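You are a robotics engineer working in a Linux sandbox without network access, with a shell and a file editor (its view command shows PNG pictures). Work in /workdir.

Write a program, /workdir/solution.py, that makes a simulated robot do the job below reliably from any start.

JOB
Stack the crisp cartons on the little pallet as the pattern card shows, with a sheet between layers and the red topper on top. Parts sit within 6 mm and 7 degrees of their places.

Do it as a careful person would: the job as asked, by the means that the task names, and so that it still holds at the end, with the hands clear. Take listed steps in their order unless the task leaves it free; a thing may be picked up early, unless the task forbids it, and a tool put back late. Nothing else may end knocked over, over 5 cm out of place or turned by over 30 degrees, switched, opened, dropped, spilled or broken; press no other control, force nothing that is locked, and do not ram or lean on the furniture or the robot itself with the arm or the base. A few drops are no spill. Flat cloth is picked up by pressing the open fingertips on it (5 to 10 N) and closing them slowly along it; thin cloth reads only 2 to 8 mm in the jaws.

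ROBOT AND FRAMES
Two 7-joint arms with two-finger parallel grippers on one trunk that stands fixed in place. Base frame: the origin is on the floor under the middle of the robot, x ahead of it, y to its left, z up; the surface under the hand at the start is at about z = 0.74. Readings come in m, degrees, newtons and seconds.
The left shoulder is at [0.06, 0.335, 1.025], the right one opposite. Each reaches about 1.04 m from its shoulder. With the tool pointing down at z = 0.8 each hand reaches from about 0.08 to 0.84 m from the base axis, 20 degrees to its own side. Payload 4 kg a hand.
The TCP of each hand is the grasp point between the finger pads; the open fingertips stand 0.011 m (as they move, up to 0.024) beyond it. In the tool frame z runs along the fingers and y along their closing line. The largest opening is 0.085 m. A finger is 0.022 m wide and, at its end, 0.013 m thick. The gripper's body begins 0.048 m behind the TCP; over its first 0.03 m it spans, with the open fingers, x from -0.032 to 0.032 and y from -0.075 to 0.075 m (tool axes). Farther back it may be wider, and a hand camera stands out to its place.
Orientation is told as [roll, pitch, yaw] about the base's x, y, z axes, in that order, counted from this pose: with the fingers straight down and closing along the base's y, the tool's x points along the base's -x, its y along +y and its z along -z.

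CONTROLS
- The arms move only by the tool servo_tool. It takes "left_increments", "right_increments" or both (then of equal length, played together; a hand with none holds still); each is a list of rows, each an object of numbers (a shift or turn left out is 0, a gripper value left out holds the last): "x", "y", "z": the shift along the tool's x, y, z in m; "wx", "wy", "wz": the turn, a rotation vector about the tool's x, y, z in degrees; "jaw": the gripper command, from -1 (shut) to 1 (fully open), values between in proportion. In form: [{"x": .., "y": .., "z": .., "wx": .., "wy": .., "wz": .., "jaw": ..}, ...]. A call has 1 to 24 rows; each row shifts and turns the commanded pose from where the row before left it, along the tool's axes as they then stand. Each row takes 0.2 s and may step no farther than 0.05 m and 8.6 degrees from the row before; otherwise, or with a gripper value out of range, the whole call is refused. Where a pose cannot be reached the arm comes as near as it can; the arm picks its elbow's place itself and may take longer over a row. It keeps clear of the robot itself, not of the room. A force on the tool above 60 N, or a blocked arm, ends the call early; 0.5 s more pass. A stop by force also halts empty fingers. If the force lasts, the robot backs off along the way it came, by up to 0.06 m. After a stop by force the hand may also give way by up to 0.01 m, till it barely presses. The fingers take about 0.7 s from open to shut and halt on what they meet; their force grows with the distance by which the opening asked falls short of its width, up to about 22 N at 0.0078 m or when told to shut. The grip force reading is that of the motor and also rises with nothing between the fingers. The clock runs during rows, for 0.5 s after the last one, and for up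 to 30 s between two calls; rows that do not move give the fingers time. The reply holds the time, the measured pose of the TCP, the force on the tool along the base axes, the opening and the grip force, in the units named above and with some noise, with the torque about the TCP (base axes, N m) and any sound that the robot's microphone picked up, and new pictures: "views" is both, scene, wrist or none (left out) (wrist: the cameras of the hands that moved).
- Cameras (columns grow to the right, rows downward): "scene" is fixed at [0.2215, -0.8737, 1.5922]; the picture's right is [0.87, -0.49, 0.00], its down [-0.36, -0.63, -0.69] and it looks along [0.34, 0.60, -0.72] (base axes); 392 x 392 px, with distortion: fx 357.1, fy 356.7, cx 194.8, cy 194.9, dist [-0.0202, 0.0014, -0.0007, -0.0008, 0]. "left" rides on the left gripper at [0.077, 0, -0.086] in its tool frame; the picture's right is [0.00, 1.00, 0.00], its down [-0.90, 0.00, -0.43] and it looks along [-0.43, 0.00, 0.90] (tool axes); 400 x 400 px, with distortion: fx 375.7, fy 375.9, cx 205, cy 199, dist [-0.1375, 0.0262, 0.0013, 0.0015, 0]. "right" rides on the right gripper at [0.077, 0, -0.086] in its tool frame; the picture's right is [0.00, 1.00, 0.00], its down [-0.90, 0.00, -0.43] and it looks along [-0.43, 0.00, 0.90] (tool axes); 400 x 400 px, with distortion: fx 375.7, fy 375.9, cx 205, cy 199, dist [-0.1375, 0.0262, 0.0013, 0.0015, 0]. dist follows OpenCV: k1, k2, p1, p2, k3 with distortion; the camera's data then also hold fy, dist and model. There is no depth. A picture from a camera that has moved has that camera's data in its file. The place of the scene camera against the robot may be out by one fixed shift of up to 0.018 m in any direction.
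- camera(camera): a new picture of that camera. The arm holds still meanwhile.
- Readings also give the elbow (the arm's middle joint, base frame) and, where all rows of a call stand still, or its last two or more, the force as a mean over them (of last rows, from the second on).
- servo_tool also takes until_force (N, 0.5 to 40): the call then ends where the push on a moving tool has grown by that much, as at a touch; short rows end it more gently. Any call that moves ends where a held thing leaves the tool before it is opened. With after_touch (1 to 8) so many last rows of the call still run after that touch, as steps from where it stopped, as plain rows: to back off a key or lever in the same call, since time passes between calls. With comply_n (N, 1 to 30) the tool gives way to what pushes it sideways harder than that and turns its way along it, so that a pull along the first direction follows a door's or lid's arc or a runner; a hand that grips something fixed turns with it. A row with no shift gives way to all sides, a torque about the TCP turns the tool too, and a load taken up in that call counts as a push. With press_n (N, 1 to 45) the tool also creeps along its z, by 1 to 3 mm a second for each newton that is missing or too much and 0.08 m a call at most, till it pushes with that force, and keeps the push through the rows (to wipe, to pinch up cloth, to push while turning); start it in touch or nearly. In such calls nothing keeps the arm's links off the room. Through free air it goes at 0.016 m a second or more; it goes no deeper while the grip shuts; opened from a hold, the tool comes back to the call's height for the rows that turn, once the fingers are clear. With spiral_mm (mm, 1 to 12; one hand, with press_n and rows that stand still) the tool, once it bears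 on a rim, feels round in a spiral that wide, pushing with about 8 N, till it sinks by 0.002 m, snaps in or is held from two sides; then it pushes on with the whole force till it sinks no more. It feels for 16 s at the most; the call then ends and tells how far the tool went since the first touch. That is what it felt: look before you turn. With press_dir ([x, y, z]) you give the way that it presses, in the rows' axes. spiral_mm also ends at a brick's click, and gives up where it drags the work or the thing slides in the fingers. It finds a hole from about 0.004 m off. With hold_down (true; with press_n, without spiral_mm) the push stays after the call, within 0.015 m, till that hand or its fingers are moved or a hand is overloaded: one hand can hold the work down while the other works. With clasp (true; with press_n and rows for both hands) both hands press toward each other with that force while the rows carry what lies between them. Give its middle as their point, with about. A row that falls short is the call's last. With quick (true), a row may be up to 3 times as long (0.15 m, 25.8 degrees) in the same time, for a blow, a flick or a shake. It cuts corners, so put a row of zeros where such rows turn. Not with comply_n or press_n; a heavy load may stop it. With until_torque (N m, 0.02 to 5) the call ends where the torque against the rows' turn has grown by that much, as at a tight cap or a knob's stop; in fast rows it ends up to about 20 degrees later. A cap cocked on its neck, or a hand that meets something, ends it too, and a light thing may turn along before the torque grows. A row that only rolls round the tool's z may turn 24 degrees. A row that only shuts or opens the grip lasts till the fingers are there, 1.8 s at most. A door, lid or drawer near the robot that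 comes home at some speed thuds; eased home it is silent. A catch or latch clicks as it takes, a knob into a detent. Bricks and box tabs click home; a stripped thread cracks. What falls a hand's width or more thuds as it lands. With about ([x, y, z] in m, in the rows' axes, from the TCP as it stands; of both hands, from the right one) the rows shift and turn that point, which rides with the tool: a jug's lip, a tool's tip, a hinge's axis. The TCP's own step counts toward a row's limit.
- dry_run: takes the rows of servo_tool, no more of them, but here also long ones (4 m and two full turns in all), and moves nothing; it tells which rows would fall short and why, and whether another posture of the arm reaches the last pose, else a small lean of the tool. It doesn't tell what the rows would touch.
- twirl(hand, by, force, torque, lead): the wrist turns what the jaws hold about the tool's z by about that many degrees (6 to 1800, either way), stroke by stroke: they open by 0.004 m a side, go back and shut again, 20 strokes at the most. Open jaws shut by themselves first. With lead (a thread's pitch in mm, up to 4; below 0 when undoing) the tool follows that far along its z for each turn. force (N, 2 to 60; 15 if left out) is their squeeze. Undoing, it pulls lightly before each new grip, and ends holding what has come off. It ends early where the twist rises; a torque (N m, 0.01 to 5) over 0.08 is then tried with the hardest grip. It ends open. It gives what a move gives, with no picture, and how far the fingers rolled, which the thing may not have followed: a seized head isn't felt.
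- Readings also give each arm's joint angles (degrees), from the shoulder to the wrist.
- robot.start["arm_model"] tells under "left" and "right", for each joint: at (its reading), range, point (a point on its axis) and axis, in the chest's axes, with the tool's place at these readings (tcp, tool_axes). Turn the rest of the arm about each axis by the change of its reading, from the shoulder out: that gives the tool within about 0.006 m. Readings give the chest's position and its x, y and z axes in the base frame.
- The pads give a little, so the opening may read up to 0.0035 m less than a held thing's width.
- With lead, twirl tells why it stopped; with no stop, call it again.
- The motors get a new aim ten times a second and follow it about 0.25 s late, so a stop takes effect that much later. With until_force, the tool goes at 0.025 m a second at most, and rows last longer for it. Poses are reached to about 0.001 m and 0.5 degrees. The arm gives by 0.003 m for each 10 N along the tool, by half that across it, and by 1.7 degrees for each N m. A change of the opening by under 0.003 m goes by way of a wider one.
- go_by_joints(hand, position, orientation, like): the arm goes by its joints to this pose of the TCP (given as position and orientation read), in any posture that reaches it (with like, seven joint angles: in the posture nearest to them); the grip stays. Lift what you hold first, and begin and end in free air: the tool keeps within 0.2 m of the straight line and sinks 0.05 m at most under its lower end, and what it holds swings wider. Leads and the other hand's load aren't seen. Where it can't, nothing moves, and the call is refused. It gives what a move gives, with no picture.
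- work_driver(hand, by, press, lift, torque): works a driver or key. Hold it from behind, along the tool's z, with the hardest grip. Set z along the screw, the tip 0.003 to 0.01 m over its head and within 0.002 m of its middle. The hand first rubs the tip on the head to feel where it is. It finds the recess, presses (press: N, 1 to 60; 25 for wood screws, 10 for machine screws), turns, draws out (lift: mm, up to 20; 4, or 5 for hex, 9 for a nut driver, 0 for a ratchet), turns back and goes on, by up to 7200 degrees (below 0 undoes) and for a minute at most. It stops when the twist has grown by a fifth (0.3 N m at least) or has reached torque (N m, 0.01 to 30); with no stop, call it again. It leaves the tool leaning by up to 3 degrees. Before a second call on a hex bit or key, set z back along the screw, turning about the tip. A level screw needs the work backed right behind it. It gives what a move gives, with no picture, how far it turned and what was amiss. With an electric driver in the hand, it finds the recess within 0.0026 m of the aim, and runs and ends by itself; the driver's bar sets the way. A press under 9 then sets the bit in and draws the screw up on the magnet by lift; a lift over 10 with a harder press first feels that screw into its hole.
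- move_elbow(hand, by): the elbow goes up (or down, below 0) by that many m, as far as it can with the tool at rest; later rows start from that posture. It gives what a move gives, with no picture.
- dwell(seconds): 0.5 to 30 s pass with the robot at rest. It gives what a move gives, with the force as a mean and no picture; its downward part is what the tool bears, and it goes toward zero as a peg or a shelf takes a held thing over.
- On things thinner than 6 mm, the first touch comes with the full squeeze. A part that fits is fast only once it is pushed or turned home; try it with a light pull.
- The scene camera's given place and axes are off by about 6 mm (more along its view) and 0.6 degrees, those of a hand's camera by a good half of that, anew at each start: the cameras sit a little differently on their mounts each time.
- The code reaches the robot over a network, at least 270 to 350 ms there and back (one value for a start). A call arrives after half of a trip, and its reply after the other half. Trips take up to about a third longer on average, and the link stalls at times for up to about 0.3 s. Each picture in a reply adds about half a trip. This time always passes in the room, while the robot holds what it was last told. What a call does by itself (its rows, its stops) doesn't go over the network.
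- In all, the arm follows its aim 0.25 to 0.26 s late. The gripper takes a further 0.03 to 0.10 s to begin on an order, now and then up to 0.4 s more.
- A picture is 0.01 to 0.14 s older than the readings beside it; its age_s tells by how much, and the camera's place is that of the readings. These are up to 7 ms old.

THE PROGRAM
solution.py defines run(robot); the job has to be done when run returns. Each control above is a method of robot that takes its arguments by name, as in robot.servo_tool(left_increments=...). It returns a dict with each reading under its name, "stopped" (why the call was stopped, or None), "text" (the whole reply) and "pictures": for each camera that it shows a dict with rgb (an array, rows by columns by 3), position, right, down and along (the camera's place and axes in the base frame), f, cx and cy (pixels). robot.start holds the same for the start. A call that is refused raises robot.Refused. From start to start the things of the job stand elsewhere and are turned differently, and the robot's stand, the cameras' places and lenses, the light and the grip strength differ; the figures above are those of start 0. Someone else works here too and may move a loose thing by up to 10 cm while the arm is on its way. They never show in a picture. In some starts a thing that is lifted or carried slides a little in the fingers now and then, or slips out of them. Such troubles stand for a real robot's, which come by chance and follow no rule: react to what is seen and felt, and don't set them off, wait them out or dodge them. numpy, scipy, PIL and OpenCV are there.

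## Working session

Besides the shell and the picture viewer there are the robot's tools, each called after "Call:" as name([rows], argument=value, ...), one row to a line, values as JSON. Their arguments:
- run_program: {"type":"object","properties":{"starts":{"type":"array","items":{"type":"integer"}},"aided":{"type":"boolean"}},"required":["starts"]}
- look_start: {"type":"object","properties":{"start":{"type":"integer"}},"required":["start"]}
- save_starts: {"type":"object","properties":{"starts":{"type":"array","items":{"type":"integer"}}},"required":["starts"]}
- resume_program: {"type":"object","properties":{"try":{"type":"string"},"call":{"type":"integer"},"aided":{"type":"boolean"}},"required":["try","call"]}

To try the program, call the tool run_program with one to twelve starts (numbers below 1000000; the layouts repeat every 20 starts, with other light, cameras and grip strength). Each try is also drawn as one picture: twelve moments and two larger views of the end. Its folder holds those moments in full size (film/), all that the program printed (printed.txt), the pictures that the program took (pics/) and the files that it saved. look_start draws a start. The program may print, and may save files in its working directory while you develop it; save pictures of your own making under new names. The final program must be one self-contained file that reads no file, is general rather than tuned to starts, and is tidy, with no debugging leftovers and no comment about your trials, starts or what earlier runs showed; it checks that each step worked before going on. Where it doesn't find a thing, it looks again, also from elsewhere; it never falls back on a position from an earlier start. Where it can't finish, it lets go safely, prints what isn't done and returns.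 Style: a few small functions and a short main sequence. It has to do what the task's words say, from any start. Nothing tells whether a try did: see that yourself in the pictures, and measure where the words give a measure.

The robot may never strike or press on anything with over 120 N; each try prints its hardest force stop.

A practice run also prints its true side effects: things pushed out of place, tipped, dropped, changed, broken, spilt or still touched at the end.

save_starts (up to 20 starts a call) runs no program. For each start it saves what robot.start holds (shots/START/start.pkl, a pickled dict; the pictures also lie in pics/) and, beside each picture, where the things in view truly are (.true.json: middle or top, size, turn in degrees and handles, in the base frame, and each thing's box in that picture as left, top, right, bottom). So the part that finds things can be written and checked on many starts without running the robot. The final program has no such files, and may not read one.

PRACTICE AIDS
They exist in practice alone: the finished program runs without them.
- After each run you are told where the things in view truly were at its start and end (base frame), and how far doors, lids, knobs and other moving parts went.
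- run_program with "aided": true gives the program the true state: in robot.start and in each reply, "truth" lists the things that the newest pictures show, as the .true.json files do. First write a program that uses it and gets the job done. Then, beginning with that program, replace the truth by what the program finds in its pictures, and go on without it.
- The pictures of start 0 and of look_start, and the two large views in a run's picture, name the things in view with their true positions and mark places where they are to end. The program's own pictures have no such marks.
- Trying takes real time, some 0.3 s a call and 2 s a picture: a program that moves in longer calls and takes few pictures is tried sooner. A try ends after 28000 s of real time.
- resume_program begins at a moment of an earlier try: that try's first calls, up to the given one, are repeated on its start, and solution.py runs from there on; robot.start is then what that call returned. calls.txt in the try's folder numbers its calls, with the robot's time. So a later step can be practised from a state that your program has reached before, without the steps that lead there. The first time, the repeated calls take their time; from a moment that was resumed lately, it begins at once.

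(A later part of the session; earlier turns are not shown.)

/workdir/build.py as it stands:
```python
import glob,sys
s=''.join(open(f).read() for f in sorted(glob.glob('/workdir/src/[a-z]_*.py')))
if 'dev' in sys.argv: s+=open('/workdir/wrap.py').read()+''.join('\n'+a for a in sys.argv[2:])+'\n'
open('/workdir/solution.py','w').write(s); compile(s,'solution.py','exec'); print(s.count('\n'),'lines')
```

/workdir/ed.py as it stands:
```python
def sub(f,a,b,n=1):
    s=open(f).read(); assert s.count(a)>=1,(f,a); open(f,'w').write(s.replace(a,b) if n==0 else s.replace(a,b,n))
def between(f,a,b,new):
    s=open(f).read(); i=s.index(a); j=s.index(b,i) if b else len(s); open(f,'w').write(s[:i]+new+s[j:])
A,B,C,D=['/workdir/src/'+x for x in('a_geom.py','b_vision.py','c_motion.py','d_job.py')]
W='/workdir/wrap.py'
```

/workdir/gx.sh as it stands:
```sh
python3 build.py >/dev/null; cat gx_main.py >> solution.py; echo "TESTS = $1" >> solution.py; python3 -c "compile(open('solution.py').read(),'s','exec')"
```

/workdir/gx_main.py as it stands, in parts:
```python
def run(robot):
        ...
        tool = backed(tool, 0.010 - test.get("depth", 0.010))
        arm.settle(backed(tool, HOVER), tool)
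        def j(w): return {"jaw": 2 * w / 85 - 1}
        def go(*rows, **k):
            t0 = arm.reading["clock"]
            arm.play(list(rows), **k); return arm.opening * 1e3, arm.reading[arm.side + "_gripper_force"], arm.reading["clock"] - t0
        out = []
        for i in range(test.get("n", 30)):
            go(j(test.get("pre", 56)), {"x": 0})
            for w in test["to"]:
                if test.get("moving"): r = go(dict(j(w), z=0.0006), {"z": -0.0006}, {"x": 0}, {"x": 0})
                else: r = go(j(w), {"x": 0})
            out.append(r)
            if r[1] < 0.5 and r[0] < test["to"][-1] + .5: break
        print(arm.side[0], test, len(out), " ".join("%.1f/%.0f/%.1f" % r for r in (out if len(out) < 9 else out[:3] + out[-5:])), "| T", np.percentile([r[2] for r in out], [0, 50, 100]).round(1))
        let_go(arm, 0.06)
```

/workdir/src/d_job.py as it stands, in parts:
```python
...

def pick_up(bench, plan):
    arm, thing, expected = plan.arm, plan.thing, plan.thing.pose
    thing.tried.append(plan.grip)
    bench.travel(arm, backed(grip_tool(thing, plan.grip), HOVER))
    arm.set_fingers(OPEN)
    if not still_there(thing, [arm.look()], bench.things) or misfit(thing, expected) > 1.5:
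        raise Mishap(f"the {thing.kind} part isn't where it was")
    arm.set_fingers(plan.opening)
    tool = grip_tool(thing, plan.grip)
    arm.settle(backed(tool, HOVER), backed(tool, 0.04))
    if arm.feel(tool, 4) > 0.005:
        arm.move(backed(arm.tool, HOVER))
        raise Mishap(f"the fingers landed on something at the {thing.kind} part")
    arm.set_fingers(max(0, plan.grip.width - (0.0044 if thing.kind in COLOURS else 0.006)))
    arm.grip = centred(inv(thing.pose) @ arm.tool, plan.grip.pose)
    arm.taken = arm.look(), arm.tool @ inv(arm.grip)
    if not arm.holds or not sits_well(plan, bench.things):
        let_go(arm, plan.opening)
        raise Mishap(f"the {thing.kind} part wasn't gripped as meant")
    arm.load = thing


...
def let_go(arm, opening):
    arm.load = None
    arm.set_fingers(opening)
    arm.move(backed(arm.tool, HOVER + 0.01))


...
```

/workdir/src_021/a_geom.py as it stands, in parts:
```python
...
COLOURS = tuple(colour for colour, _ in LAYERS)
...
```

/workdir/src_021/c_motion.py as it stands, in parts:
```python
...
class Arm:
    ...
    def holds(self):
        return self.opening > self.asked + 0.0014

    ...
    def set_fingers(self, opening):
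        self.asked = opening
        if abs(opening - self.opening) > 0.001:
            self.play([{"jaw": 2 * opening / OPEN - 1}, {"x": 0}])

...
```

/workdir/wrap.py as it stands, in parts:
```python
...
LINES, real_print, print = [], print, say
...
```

Call:
run_program(starts=[3231,2013], aided=true)

```text
start 3231: the program ran to its end; ended at 924 s after 598 calls; force stops 0; side effects: dp salt broken; dp salt broken; dp salt broken; dp onion broken; dp onion broken; dp vinegar broken; picture: runs/033_start3231/film.png
truly, at the start (base frame, m): orange crisp carton middle [0.386, 0.014, 0.773], turned -108.0 degrees; orange crisp carton middle [0.472, -0.353, 0.773], turned -106.0 degrees; orange crisp carton middle [0.558, 0.177, 0.773], turned -84.0 degrees; orange crisp carton middle [0.644, 0.023, 0.773], turned -101.0 degrees; tier sheet middle [0.615, -0.18, 0.825], turned -90.0 degrees; green crisp carton middle [0.384, 0.16, 0.773], turned -86.0 degrees; green crisp carton middle [0.563, 0.037, 0.773], turned -96.0 degrees; green crisp carton middle [0.4, -0.543, 0.773], turned -94.0 degrees; green crisp carton middle [0.674, 0.157, 0.773], turned -88.0 degrees; tier sheet middle [0.675, -0.14, 0.825], turned -90.0 degrees; blue crisp carton middle [0.476, 0.018, 0.773], turned -98.0 degrees; blue crisp carton middle [0.379, -0.334, 0.773], turned -93.0 degrees; blue crisp carton middle [0.477, 0.189, 0.773], turned -79.0 degrees; blue crisp carton middle [0.477, -0.536, 0.773], turned -91.0 degrees; display topper middle [0.627, -0.396, 0.775], turned -85.0 degrees; display pallet middle [0.47, -0.16, 0.756], turned -90.0 degrees
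truly, at the end (base frame, m): orange crisp carton middle [0.387, 0.014, 0.773], turned -108.0 degrees; orange crisp carton middle [0.471, -0.353, 0.773], turned -106.0 degrees; orange crisp carton middle [0.559, 0.178, 0.773], turned -84.0 degrees; orange crisp carton middle [0.644, 0.023, 0.773], turned -101.0 degrees; tier sheet middle [0.615, -0.18, 0.825], turned -90.0 degrees; green crisp carton middle [0.384, 0.16, 0.773], turned -86.0 degrees; green crisp carton middle [0.563, 0.037, 0.773], turned -96.0 degrees; green crisp carton middle [0.4, -0.542, 0.773], turned -94.0 degrees; green crisp carton middle [0.674, 0.156, 0.773], turned -88.0 degrees; tier sheet middle [0.675, -0.14, 0.825], turned -90.0 degrees; blue crisp carton middle [0.477, 0.019, 0.773], turned -98.0 degrees; blue crisp carton middle [0.379, -0.334, 0.773], turned -93.0 degrees; blue crisp carton middle [0.477, 0.189, 0.773], turned -79.0 degrees; blue crisp carton middle [0.477, -0.536, 0.773], turned -91.0 degrees; display topper middle [0.627, -0.396, 0.775], turned -85.0 degrees; pattern card middle [0.828, 0.223, 0.873], turned -87.0 degrees
r {'to': [49]} 30 50.3/1/1.5 49.3/3/1.4 50.1/1/1.4 49.8/3/1.4 49.6/1/1.5 49.7/3/1.6 49.8/1/1.4 49.8/3/1.4 | T [1.2 1.5 1.6]
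r {'to': [48.5]} 6 49.4/4/1.4 49.5/4/1.4 49.4/4/1.5 49.0/0/2.1 49.1/0/1.5 48.9/0/1.5 | T [1.4 1.5 2.1]
r {'to': [48]} 1 48.0/0/2.2 | T [2.2 2.2 2.2]
r {'to': [47.5]} 27 49.3/7/1.6 49.1/8/1.4 49.4/5/1.5 48.4/0/1.4 48.0/0/1.4 48.2/0/1.5 48.3/0/1.4 47.7/0/1.4 | T [1.4 1.5 2.7]
r {'to': [47]} 3 49.2/8/1.5 48.3/7/2.1 46.9/0/2.6 | T [1.5 2.1 2.6]
r {'to': [46.5]} 30 48.7/10/1.4 48.8/11/1.6 48.7/11/1.4 48.9/10/1.5 48.8/11/1.5 48.9/9/1.4 48.6/10/1.4 48.8/10/1.4 | T [1.4 1.4 1.6]
r {'to': [46]} 13 48.1/10/2.2 47.9/10/1.7 48.2/8/1.5 47.6/8/1.5 47.5/8/1.4 47.5/7/2.2 47.8/5/1.5 45.9/0/2.4 | T [1.4 1.8 2.4]
l {'to': [47.5], 'pre': 70} 30 49.2/6/1.5 49.3/8/1.5 49.6/8/1.5 49.3/5/1.5 49.2/8/1.9 49.1/6/1.6 49.2/8/1.7 49.2/6/1.7 | T [1.4 1.6 2.1]
l {'to': [47.5], 'moving': 1} 8 49.1/8/2.0 49.2/5/1.8 49.4/7/2.0 49.3/7/2.2 49.3/5/2.4 48.9/8/2.0 49.3/5/2.0 47.2/0/2.5 | T [1.8 2.  2.5]
l {'to': [48], 'moving': 1} 2 48.9/0/2.2 47.6/0/2.1 | T [2.1 2.2 2.2]
l {'to': [51, 47.5]} 30 49.1/6/1.2 49.1/9/1.2 49.1/6/1.3 49.2/5/1.3 48.9/8/1.2 49.1/5/1.2 49.2/7/1.2 48.8/15/1.3 | T [1.2 1.2 1.4]
l {'to': [51, 46.5]} 30 48.8/8/2.2 48.7/10/1.4 48.9/11/1.7 48.5/12/1.6 48.8/11/1.6 49.0/9/1.7 48.9/8/1.6 48.6/11/1.6 | T [1.2 1.6 2.2]

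start 2013: the program ran to its end; ended at 820 s after 528 calls; force stops 0; side effects: dp salt broken; dp salt broken; dp onion broken; dp vinegar broken; dp vinegar broken; dp vinegar broken; picture: runs/033_start2013/film.png
truly, at the start (base frame, m): orange crisp carton middle [0.381, 0.097, 0.773], turned -97.0 degrees; orange crisp carton middle [0.471, -0.283, 0.773], turned -89.0 degrees; orange crisp carton middle [0.563, 0.217, 0.773], turned -94.0 degrees; orange crisp carton middle [0.629, 0.077, 0.773], turned -93.0 degrees; tier sheet middle [0.615, -0.13, 0.825], turned -90.0 degrees; green crisp carton middle [0.373, 0.256, 0.773], turned -84.0 degrees; green crisp carton middle [0.552, 0.069, 0.773], turned -89.0 degrees; green crisp carton middle [0.387, -0.392, 0.773], turned -93.0 degrees; green crisp carton middle [0.655, 0.209, 0.773], turned -93.0 degrees; tier sheet middle [0.675, -0.09, 0.825], turned -90.0 degrees; blue crisp carton middle [0.472, 0.098, 0.773], turned -82.0 degrees; blue crisp carton middle [0.374, -0.295, 0.773], turned -176.0 degrees; blue crisp carton middle [0.472, 0.253, 0.773], turned -88.0 degrees; blue crisp carton middle [0.483, -0.434, 0.773], turned -90.0 degrees; display topper middle [0.618, -0.343, 0.775], turned -88.0 degrees; display pallet middle [0.47, -0.11, 0.756], turned -90.0 degrees
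truly, at the end (base frame, m): orange crisp carton middle [0.382, 0.097, 0.773], turned -97.0 degrees; orange crisp carton middle [0.471, -0.283, 0.773], turned -89.0 degrees; orange crisp carton middle [0.563, 0.217, 0.773], turned -94.0 degrees; orange crisp carton middle [0.629, 0.076, 0.773], turned -93.0 degrees; tier sheet middle [0.615, -0.13, 0.825], turned -90.0 degrees; green crisp carton middle [0.374, 0.256, 0.773], turned -84.0 degrees; green crisp carton middle [0.552, 0.07, 0.773], turned -89.0 degrees; green crisp carton middle [0.388, -0.396, 0.773], turned -93.0 degrees; green crisp carton middle [0.656, 0.211, 0.773], turned -93.0 degrees; tier sheet middle [0.675, -0.09, 0.825], turned -90.0 degrees; blue crisp carton middle [0.471, 0.098, 0.773], turned -82.0 degrees; blue crisp carton middle [0.373, -0.295, 0.773], turned -176.0 degrees; blue crisp carton middle [0.473, 0.253, 0.773], turned -88.0 degrees; blue crisp carton middle [0.457, -0.507, 0.773], turned -104.0 degrees; display topper middle [0.618, -0.343, 0.775], turned -88.0 degrees; display pallet middle [0.47, -0.11, 0.756], turned -90.0 degrees
r {'to': [49]} 1 49.4/0/1.5 | T [1.5 1.5 1.5]
r {'to': [48.5]} 8 49.2/4/1.5 49.6/2/1.5 49.8/3/1.5 49.3/3/1.4 49.7/3/1.4 49.5/4/1.5 50.5/0/2.1 48.4/0/1.5 | T [1.4 1.5 2.1]
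r {'to': [48]} 1 48.3/0/2.2 | T [2.2 2.2 2.2]
r {'to': [47.5]} 11 49.0/6/1.9 49.0/8/1.6 49.0/6/1.5 49.4/5/1.5 49.0/5/2.1 48.9/7/1.7 49.1/5/1.5 47.3/0/2.3 | T [1.5 1.7 2.3]
l {'to': [47]} 30 48.9/9/1.4 49.1/9/1.6 49.2/9/1.8 49.2/8/1.6 49.2/8/2.1 49.4/8/1.7 48.8/8/2.1 49.0/8/1.6 | T [1.4 1.6 2.2]
l {'to': [46.5]} 30 48.8/10/1.4 49.1/12/1.5 49.0/11/1.4 48.8/10/1.5 48.8/11/1.4 49.0/8/1.4 48.8/10/1.5 49.3/9/1.4 | T [1.4 1.4 1.6]
l {'to': [46]} 30 48.1/8/1.9 47.9/8/1.4 48.2/8/1.5 47.8/5/1.4 47.7/8/1.6 48.2/6/1.5 47.5/8/1.6 47.3/3/1.9 | T [1.4 1.5 2.1]
l {'to': [47.5], 'pre': 70} 3 49.3/6/1.7 45.6/15/2.0 47.9/0/1.5 | T [1.5 1.7 2. ]
l {'to': [47.5], 'moving': 1} 30 49.5/9/2.1 49.7/6/1.9 49.6/8/2.1 48.3/4/1.9 48.6/3/2.0 48.5/4/1.9 48.3/4/1.8 48.6/4/1.8 | T [1.8 1.9 2.5]
l {'to': [48], 'moving': 1} 1 47.9/0/2.2 | T [2.2 2.2 2.2]
l {'to': [51, 47.5]} 11 49.2/9/1.2 49.3/6/1.2 49.1/5/1.8 48.5/4/1.2 48.9/4/1.2 49.0/3/1.2 48.3/14/1.3 47.8/0/1.2 | T [1.2 1.2 1.9]
l {'to': [51, 46.5]} 30 49.4/8/1.4 48.8/11/1.4 48.8/10/1.3 49.0/11/1.4 49.2/9/1.4 48.6/10/1.3 48.9/10/1.5 49.3/9/1.5 | T [1.2 1.4 1.5]
```

```bash
cd /workdir && python3 - <<'EOF'
from ed import *
G='/workdir/gx_main.py'
sub(G,'''go(j(test.get("pre", 56)), {"x": 0})''','''go(j(min(test.get("pre", 56), plan.opening * 1e3)))''')
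sub(G,'''if r[1] < 0.5 and r[0] < test["to"][-1] + .5: break''','''if r[0] < test.get("least", 48.15) or r[0] > 49.9: break''')
between(G,'''        print(arm.side[0], test''','''        let_go(arm''','''        o = np.array(out)
        print(arm.side[0], test["to"], test.get("pre"), "n", len(out), "w %.1f+-%.2f f %.1f+-%.1f" % (o[:, 0].mean(), o[:, 0].std(), o[:, 1].mean(), o[:, 1].std()), "long", (o[:, 2] > 2.05).sum(), "last %.1f/%.0f/%.1f" % out[-1])
''')
EOF
./gx.sh '[dict(to=t,pre=p,n=45) for p in (74,54) for t in ([46.25],[46.5],[46.75])]*2'
```

```text
(no output)
```

Call:
run_program(starts=[3231,2013,800,2010], aided=true)

```text
start 3231: the program ran to its end; ended at 1481 s after 951 calls; force stops 0; side effects: none; picture: runs/034_start3231/film.png
truly, at the start (base frame, m): orange crisp carton middle [0.386, 0.014, 0.773], turned -108.0 degrees; orange crisp carton middle [0.472, -0.353, 0.773], turned -106.0 degrees; orange crisp carton middle [0.558, 0.177, 0.773], turned -84.0 degrees; orange crisp carton middle [0.644, 0.023, 0.773], turned -101.0 degrees; tier sheet middle [0.615, -0.18, 0.825], turned -90.0 degrees; green crisp carton middle [0.384, 0.16, 0.773], turned -86.0 degrees; green crisp carton middle [0.563, 0.037, 0.773], turned -96.0 degrees; green crisp carton middle [0.4, -0.543, 0.773], turned -94.0 degrees; green crisp carton middle [0.674, 0.157, 0.773], turned -88.0 degrees; tier sheet middle [0.675, -0.14, 0.825], turned -90.0 degrees; blue crisp carton middle [0.476, 0.018, 0.773], turned -98.0 degrees; blue crisp carton middle [0.379, -0.334, 0.773], turned -93.0 degrees; blue crisp carton middle [0.477, 0.189, 0.773], turned -79.0 degrees; blue crisp carton middle [0.477, -0.536, 0.773], turned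 -91.0 degrees; display topper middle [0.627, -0.396, 0.775], turned -85.0 degrees; display pallet middle [0.47, -0.16, 0.756], turned -90.0 degrees
truly, at the end (base frame, m): orange crisp carton middle [0.385, 0.014, 0.773], turned -108.0 degrees; orange crisp carton middle [0.472, -0.353, 0.773], turned -106.0 degrees; orange crisp carton middle [0.558, 0.177, 0.773], turned -84.0 degrees; orange crisp carton middle [0.644, 0.023, 0.773], turned -101.0 degrees; tier sheet middle [0.615, -0.18, 0.825], turned -90.0 degrees; green crisp carton middle [0.384, 0.16, 0.773], turned -86.0 degrees; green crisp carton middle [0.563, 0.036, 0.773], turned -96.0 degrees; green crisp carton middle [0.4, -0.543, 0.773], turned -94.0 degrees; green crisp carton middle [0.674, 0.157, 0.773], turned -88.0 degrees; tier sheet middle [0.675, -0.14, 0.825], turned -90.0 degrees; blue crisp carton middle [0.476, 0.019, 0.773], turned -98.0 degrees; blue crisp carton middle [0.378, -0.334, 0.773], turned -93.0 degrees; blue crisp carton middle [0.477, 0.191, 0.773], turned -79.0 degrees; blue crisp carton middle [0.477, -0.536, 0.773], turned -91.0 degrees; display topper middle [0.627, -0.396, 0.775], turned -85.0 degrees; pattern card middle [0.828, 0.223, 0.873], turned -87.0 degrees
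r [46.25] 74 n 45 w 48.8+-0.12 f 10.5+-0.3 long 2 last 48.9/11/2.0
r [46.5] 74 n 45 w 48.8+-0.17 f 10.5+-0.4 long 2 last 48.9/11/2.2
r [46.75] 74 n 45 w 48.9+-0.26 f 9.7+-1.1 long 15 last 49.3/8/1.6
r [46.25] 54 n 3 w 48.6+-0.45 f 11.2+-0.6 long 0 last 48.0/11/2.0
r [46.5] 54 n 4 w 48.5+-0.27 f 9.9+-1.6 long 1 last 48.1/7/2.1
r [46.75] 54 n 45 w 49.0+-0.25 f 9.8+-1.3 long 5 last 49.0/11/1.7
r [46.25] 74 n 45 w 48.8+-0.15 f 10.5+-0.3 long 10 last 48.9/10/2.0
l [46.5] 74 n 45 w 49.1+-0.24 f 10.5+-0.3 long 10 last 49.0/10/2.0
l [46.75] 74 n 45 w 49.0+-0.27 f 9.9+-1.2 long 14 last 48.6/10/1.7
l [46.25] 54 n 7 w 48.4+-0.17 f 10.3+-1.0 long 2 last 48.1/10/1.8
l [46.5] 54 n 45 w 48.8+-0.17 f 10.6+-0.3 long 0 last 48.5/10/1.4
l [46.75] 54 n 45 w 48.9+-0.22 f 9.5+-1.2 long 11 last 48.5/8/1.7

start 2013: the program ran to its end; ended at 1775 s after 1194 calls; force stops 0; side effects: none; picture: runs/034_start2013/film.png
truly, at the start (base frame, m): orange crisp carton middle [0.381, 0.097, 0.773], turned -97.0 degrees; orange crisp carton middle [0.471, -0.283, 0.773], turned -89.0 degrees; orange crisp carton middle [0.563, 0.217, 0.773], turned -94.0 degrees; orange crisp carton middle [0.629, 0.077, 0.773], turned -93.0 degrees; tier sheet middle [0.615, -0.13, 0.825], turned -90.0 degrees; green crisp carton middle [0.373, 0.256, 0.773], turned -84.0 degrees; green crisp carton middle [0.552, 0.069, 0.773], turned -89.0 degrees; green crisp carton middle [0.387, -0.392, 0.773], turned -93.0 degrees; green crisp carton middle [0.655, 0.209, 0.773], turned -93.0 degrees; tier sheet middle [0.675, -0.09, 0.825], turned -90.0 degrees; blue crisp carton middle [0.472, 0.098, 0.773], turned -82.0 degrees; blue crisp carton middle [0.374, -0.295, 0.773], turned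 -176.0 degrees; blue crisp carton middle [0.472, 0.253, 0.773], turned -88.0 degrees; blue crisp carton middle [0.483, -0.434, 0.773], turned -90.0 degrees; display topper middle [0.618, -0.343, 0.775], turned -88.0 degrees; display pallet middle [0.47, -0.11, 0.756], turned -90.0 degrees
truly, at the end (base frame, m): orange crisp carton middle [0.38, 0.099, 0.773], turned -97.0 degrees; orange crisp carton middle [0.471, -0.283, 0.773], turned -89.0 degrees; orange crisp carton middle [0.563, 0.217, 0.773], turned -94.0 degrees; orange crisp carton middle [0.63, 0.076, 0.773], turned -93.0 degrees; tier sheet middle [0.615, -0.13, 0.825], turned -90.0 degrees; green crisp carton middle [0.373, 0.256, 0.773], turned -84.0 degrees; green crisp carton middle [0.551, 0.07, 0.773], turned -89.0 degrees; green crisp carton middle [0.387, -0.394, 0.773], turned -92.0 degrees; green crisp carton middle [0.655, 0.209, 0.773], turned -93.0 degrees; tier sheet middle [0.675, -0.09, 0.825], turned -90.0 degrees; blue crisp carton middle [0.472, 0.098, 0.773], turned -82.0 degrees; blue crisp carton middle [0.373, -0.295, 0.773], turned -176.0 degrees; blue crisp carton middle [0.472, 0.254, 0.773], turned -88.0 degrees; blue crisp carton middle [0.484, -0.433, 0.773], turned -90.0 degrees; display topper middle [0.618, -0.343, 0.775], turned -88.0 degrees; display pallet middle [0.47, -0.11, 0.756], turned -90.0 degrees
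r [46.25] 74 n 45 w 48.8+-0.16 f 10.7+-0.4 long 35 last 49.0/11/1.7
r [46.5] 74 n 45 w 48.9+-0.25 f 10.0+-1.0 long 19 last 48.5/10/2.2
r [46.75] 74 n 45 w 49.2+-0.17 f 8.0+-0.6 long 0 last 49.1/8/1.4
r [46.25] 54 n 45 w 48.9+-0.19 f 10.8+-0.4 long 0 last 49.0/11/1.4
l [46.5] 54 n 45 w 49.0+-0.20 f 9.9+-1.0 long 0 last 49.2/8/1.5
l [46.75] 54 n 45 w 49.2+-0.18 f 7.8+-0.6 long 0 last 49.2/7/1.4
l [46.25] 74 n 45 w 48.8+-0.15 f 10.7+-0.3 long 29 last 49.0/11/2.3
l [46.5] 74 n 45 w 49.0+-0.25 f 9.7+-1.0 long 6 last 48.7/11/1.9
l [46.75] 74 n 45 w 49.2+-0.14 f 7.9+-0.8 long 1 last 49.0/8/1.7
l [46.25] 54 n 45 w 48.8+-0.14 f 10.8+-0.3 long 0 last 49.1/11/1.5
l [46.5] 54 n 45 w 49.0+-0.23 f 9.8+-1.1 long 0 last 49.1/9/1.4
l [46.75] 54 n 45 w 49.2+-0.17 f 7.9+-0.6 long 0 last 49.1/8/1.4

start 800: the program ran to its end; ended at 1551 s after 1020 calls; force stops 0; side effects: none; picture: runs/034_start800/film.png
truly, at the start (base frame, m): orange crisp carton middle [0.377, 0.033, 0.773], turned -95.0 degrees; orange crisp carton middle [0.486, -0.341, 0.773], turned -89.0 degrees; orange crisp carton middle [0.542, 0.16, 0.773], turned -88.0 degrees; orange crisp carton middle [0.683, 0.047, 0.773], turned -87.0 degrees; tier sheet middle [0.615, -0.18, 0.825], turned -90.0 degrees; green crisp carton middle [0.395, 0.206, 0.773], turned -101.0 degrees; green crisp carton middle [0.561, 0.021, 0.773], turned -85.0 degrees; green crisp carton middle [0.373, -0.51, 0.773], turned -92.0 degrees; green crisp carton middle [0.638, 0.196, 0.773], turned -89.0 degrees; tier sheet middle [0.675, -0.14, 0.825], turned -90.0 degrees; blue crisp carton middle [0.466, 0.03, 0.773], turned -110.0 degrees; blue crisp carton middle [0.391, -0.324, 0.773], turned 116.0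 degrees; blue crisp carton middle [0.473, 0.17, 0.773], turned -90.0 degrees; blue crisp carton middle [0.474, -0.504, 0.773], turned -91.0 degrees; display topper middle [0.633, -0.383, 0.775], turned -15.0 degrees; display pallet middle [0.47, -0.16, 0.756], turned -90.0 degrees
truly, at the end (base frame, m): orange crisp carton middle [0.377, 0.032, 0.773], turned -95.0 degrees; orange crisp carton middle [0.487, -0.341, 0.773], turned -89.0 degrees; orange crisp carton middle [0.546, 0.16, 0.773], turned -89.0 degrees; orange crisp carton middle [0.683, 0.044, 0.773], turned -87.0 degrees; green crisp carton middle [0.406, 0.205, 0.773], turned -102.0 degrees; green crisp carton middle [0.561, 0.022, 0.773], turned -85.0 degrees; green crisp carton middle [0.373, -0.51, 0.773], turned -92.0 degrees; green crisp carton middle [0.638, 0.196, 0.773], turned -89.0 degrees; blue crisp carton middle [0.466, 0.03, 0.773], turned -110.0 degrees; blue crisp carton middle [0.391, -0.324, 0.773], turned 116.0 degrees; blue crisp carton middle [0.454, 0.169, 0.773], turned -98.0 degrees; blue crisp carton middle [0.474, -0.503, 0.773], turned -91.0 degrees; display topper middle [0.633, -0.383, 0.775], turned -15.0 degrees; display pallet middle [0.47, -0.16, 0.756], turned -90.0 degrees
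r [46.25] 74 n 45 w 48.8+-0.17 f 10.6+-0.7 long 31 last 48.9/10/2.1
r [46.5] 74 n 45 w 48.8+-0.21 f 10.5+-0.3 long 32 last 48.7/11/1.9
r [46.75] 74 n 45 w 49.1+-0.23 f 8.9+-1.4 long 4 last 48.7/11/1.6
r [46.25] 54 n 45 w 48.8+-0.14 f 10.5+-0.3 long 0 last 48.9/10/1.4
r [46.5] 54 n 45 w 48.8+-0.16 f 10.5+-0.4 long 1 last 48.9/10/1.4
l [46.75] 54 n 45 w 49.0+-0.24 f 9.0+-1.7 long 3 last 48.9/8/1.4
l [46.25] 74 n 45 w 48.8+-0.18 f 10.5+-0.4 long 31 last 48.4/11/2.1
l [46.5] 74 n 45 w 48.8+-0.16 f 10.4+-0.3 long 33 last 48.9/11/2.1
l [46.75] 74 n 45 w 49.2+-0.18 f 7.7+-0.6 long 0 last 49.2/8/1.4
l [46.25] 54 n 1 w 51.4+-0.00 f 0.7+-0.0 long 0 last 51.4/1/2.0
l [46.5] 54 n 45 w 48.8+-0.16 f 10.5+-0.3 long 0 last 48.5/11/1.4
l [46.75] 54 n 1 w 51.4+-0.00 f 0.6+-0.0 long 1 last 51.4/1/2.1

start 2010: the program ran to its end; ended at 1443 s after 934 calls; force stops 0; side effects: none; picture: runs/034_start2010/film.png
truly, at the start (base frame, m): orange crisp carton middle [0.313, 0.043, 0.773], turned -93.0 degrees; orange crisp carton middle [0.415, -0.355, 0.773], turned -99.0 degrees; orange crisp carton middle [0.501, 0.174, 0.773], turned -91.0 degrees; orange crisp carton middle [0.618, 0.037, 0.773], turned -115.0 degrees; tier sheet middle [0.565, -0.18, 0.825], turned -90.0 degrees; green crisp carton middle [0.334, 0.2, 0.773], turned -74.0 degrees; green crisp carton middle [0.507, 0.026, 0.773], turned -82.0 degrees; green crisp carton middle [0.312, -0.51, 0.773], turned -90.0 degrees; green crisp carton middle [0.606, 0.183, 0.773], turned 79.0 degrees; tier sheet middle [0.625, -0.14, 0.825], turned -90.0 degrees; blue crisp carton middle [0.413, 0.027, 0.773], turned -88.0 degrees; blue crisp carton middle [0.321, -0.39, 0.773], turned -91.0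 degrees; blue crisp carton middle [0.419, 0.164, 0.773], turned -94.0 degrees; blue crisp carton middle [0.428, -0.508, 0.773], turned -89.0 degrees; display topper middle [0.58, -0.433, 0.775], turned -89.0 degrees; display pallet middle [0.42, -0.16, 0.756], turned -90.0 degrees
truly, at the end (base frame, m): orange crisp carton middle [0.315, -0.003, 0.773], turned -93.0 degrees; orange crisp carton middle [0.415, -0.354, 0.773], turned -99.0 degrees; orange crisp carton middle [0.501, 0.173, 0.773], turned -91.0 degrees; orange crisp carton middle [0.618, 0.037, 0.773], turned -115.0 degrees; tier sheet middle [0.565, -0.18, 0.825], turned -90.0 degrees; green crisp carton middle [0.334, 0.2, 0.773], turned -74.0 degrees; green crisp carton middle [0.507, 0.026, 0.773], turned -82.0 degrees; green crisp carton middle [0.312, -0.509, 0.773], turned -90.0 degrees; green crisp carton middle [0.607, 0.183, 0.773], turned 79.0 degrees; tier sheet middle [0.625, -0.14, 0.825], turned -90.0 degrees; blue crisp carton middle [0.413, 0.027, 0.773], turned -88.0 degrees; blue crisp carton middle [0.321, -0.39, 0.773], turned -91.0 degrees; blue crisp carton middle [0.42, 0.163, 0.773], turned -94.0 degrees; blue crisp carton middle [0.428, -0.507, 0.773], turned -89.0 degrees; display topper middle [0.58, -0.433, 0.775], turned -89.0 degrees; display pallet middle [0.42, -0.16, 0.756], turned -90.0 degrees
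r [46.25] 74 n 38 w 48.8+-0.19 f 9.8+-1.2 long 10 last 48.1/11/2.0
r [46.5] 74 n 45 w 49.0+-0.24 f 9.5+-1.1 long 10 last 49.2/8/1.6
r [46.75] 74 n 1 w 47.9+-0.00 f 6.4+-0.0 long 1 last 47.9/6/2.2
r [46.25] 54 n 45 w 48.8+-0.16 f 11.6+-0.3 long 0 last 48.5/12/1.5
l [46.5] 54 n 45 w 48.9+-0.21 f 9.8+-1.1 long 0 last 49.2/9/1.4
l [46.75] 54 n 44 w 48.7+-0.21 f 9.0+-1.1 long 1 last 48.0/10/1.7
l [46.25] 74 n 45 w 48.8+-0.15 f 11.6+-0.3 long 31 last 49.1/12/2.0
l [46.5] 74 n 45 w 48.9+-0.22 f 9.7+-1.2 long 7 last 48.7/12/2.0
l [46.75] 74 n 12 w 48.7+-0.23 f 9.4+-1.8 long 2 last 48.1/6/2.3
l [46.25] 54 n 45 w 48.8+-0.15 f 11.6+-0.3 long 0 last 49.1/11/1.4
l [46.5] 54 n 45 w 49.0+-0.25 f 9.5+-1.2 long 0 last 48.8/11/1.5
l [46.75] 54 n 1 w 48.1+-0.00 f 7.2+-0.0 long 1 last 48.1/7/2.2
```

```bash
cd /workdir && python3 - <<'EOF'
import glob,numpy as np
S=[];T=[]
for f in sorted(glob.glob('runs/0*/full.txt')):
    if f[5:8]<'014': continue
    H=np.array([l.split()[-2:] for l in open(f) if ']    held ' in l],float).reshape(-1,2)
    a=H[(H[:,0]>.04)&(H[:,0]<.055)]; b=H[H[:,0]>.055]
    S+=list(H[H[:,0]<.006,0]); T+=list(H[(H[:,0]>.006)&(H[:,0]<.03),0])
    if len(b): print(f[5:-9],'50: %.1f/%.1f'%(np.median(a[:,0])*1e3,np.median(a[:,1])),'66:',(b*[1e3,1]).round(1).tolist())
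print(np.percentile(S,[0,5,50,100]),np.percentile(T,[0,5,50,100]))
EOF
```

```text
017_start728 50: 48.9/11.2 66: [[64.9, 8.6], [65.0, 7.4], [65.1, 8.1]]
018_start726 50: 48.7/11.4 66: [[65.4, 8.9], [65.0, 7.2], [64.9, 8.2], [64.7, 8.7], [64.6, 8.2], [65.0, 8.0]]
018_start727 50: 48.7/11.9 66: [[64.9, 10.7]]
018_start733 50: 48.1/10.6 66: [[64.7, 10.3], [64.8, 9.8]]
019_start742 50: 48.4/14.3 66: [[64.7, 18.6], [64.6, 11.6]]
019_start748 50: 48.7/12.1 66: [[64.5, 10.5], [65.1, 11.3]]
019_start750 50: 48.9/10.3 66: [[64.3, 8.9]]
019_start753 50: 48.7/12.2 66: [[65.8, 13.4], [65.0, 12.5]]
[0.0025 0.0026 0.0028 0.0035] [0.0119  0.01358 0.014   0.0285 ]
```

```bash
cd /workdir && python3 - <<'EOF'
from ed import *
sub(D,'''    arm.set_fingers(max(0, plan.grip.width - (0.0044 if thing.kind in COLOURS else 0.006)))
''','''    arm.set_fingers(squeezed(thing.kind, plan.grip.width))
''')
sub(D,'''def pick_up(bench, plan):''','''def squeezed(kind, width):
    """The opening to ask for. A harder grip dents a carton; in a softer one the fingers don't come to rest."""
    return max(width, 0.05) - 0.0036 if kind in COLOURS else max(0, width - 0.006)


def pick_up(bench, plan):''')
sub(C,'self.asked + 0.0014','self.asked + 0.0012')
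EOF
cp -r src src_022; python3 build.py dev 'MAX_MISHAPS = 7' 'VIEW_CAP = 42' 'MAX_CLOCK = 3500'
```

```text
1686 lines
```

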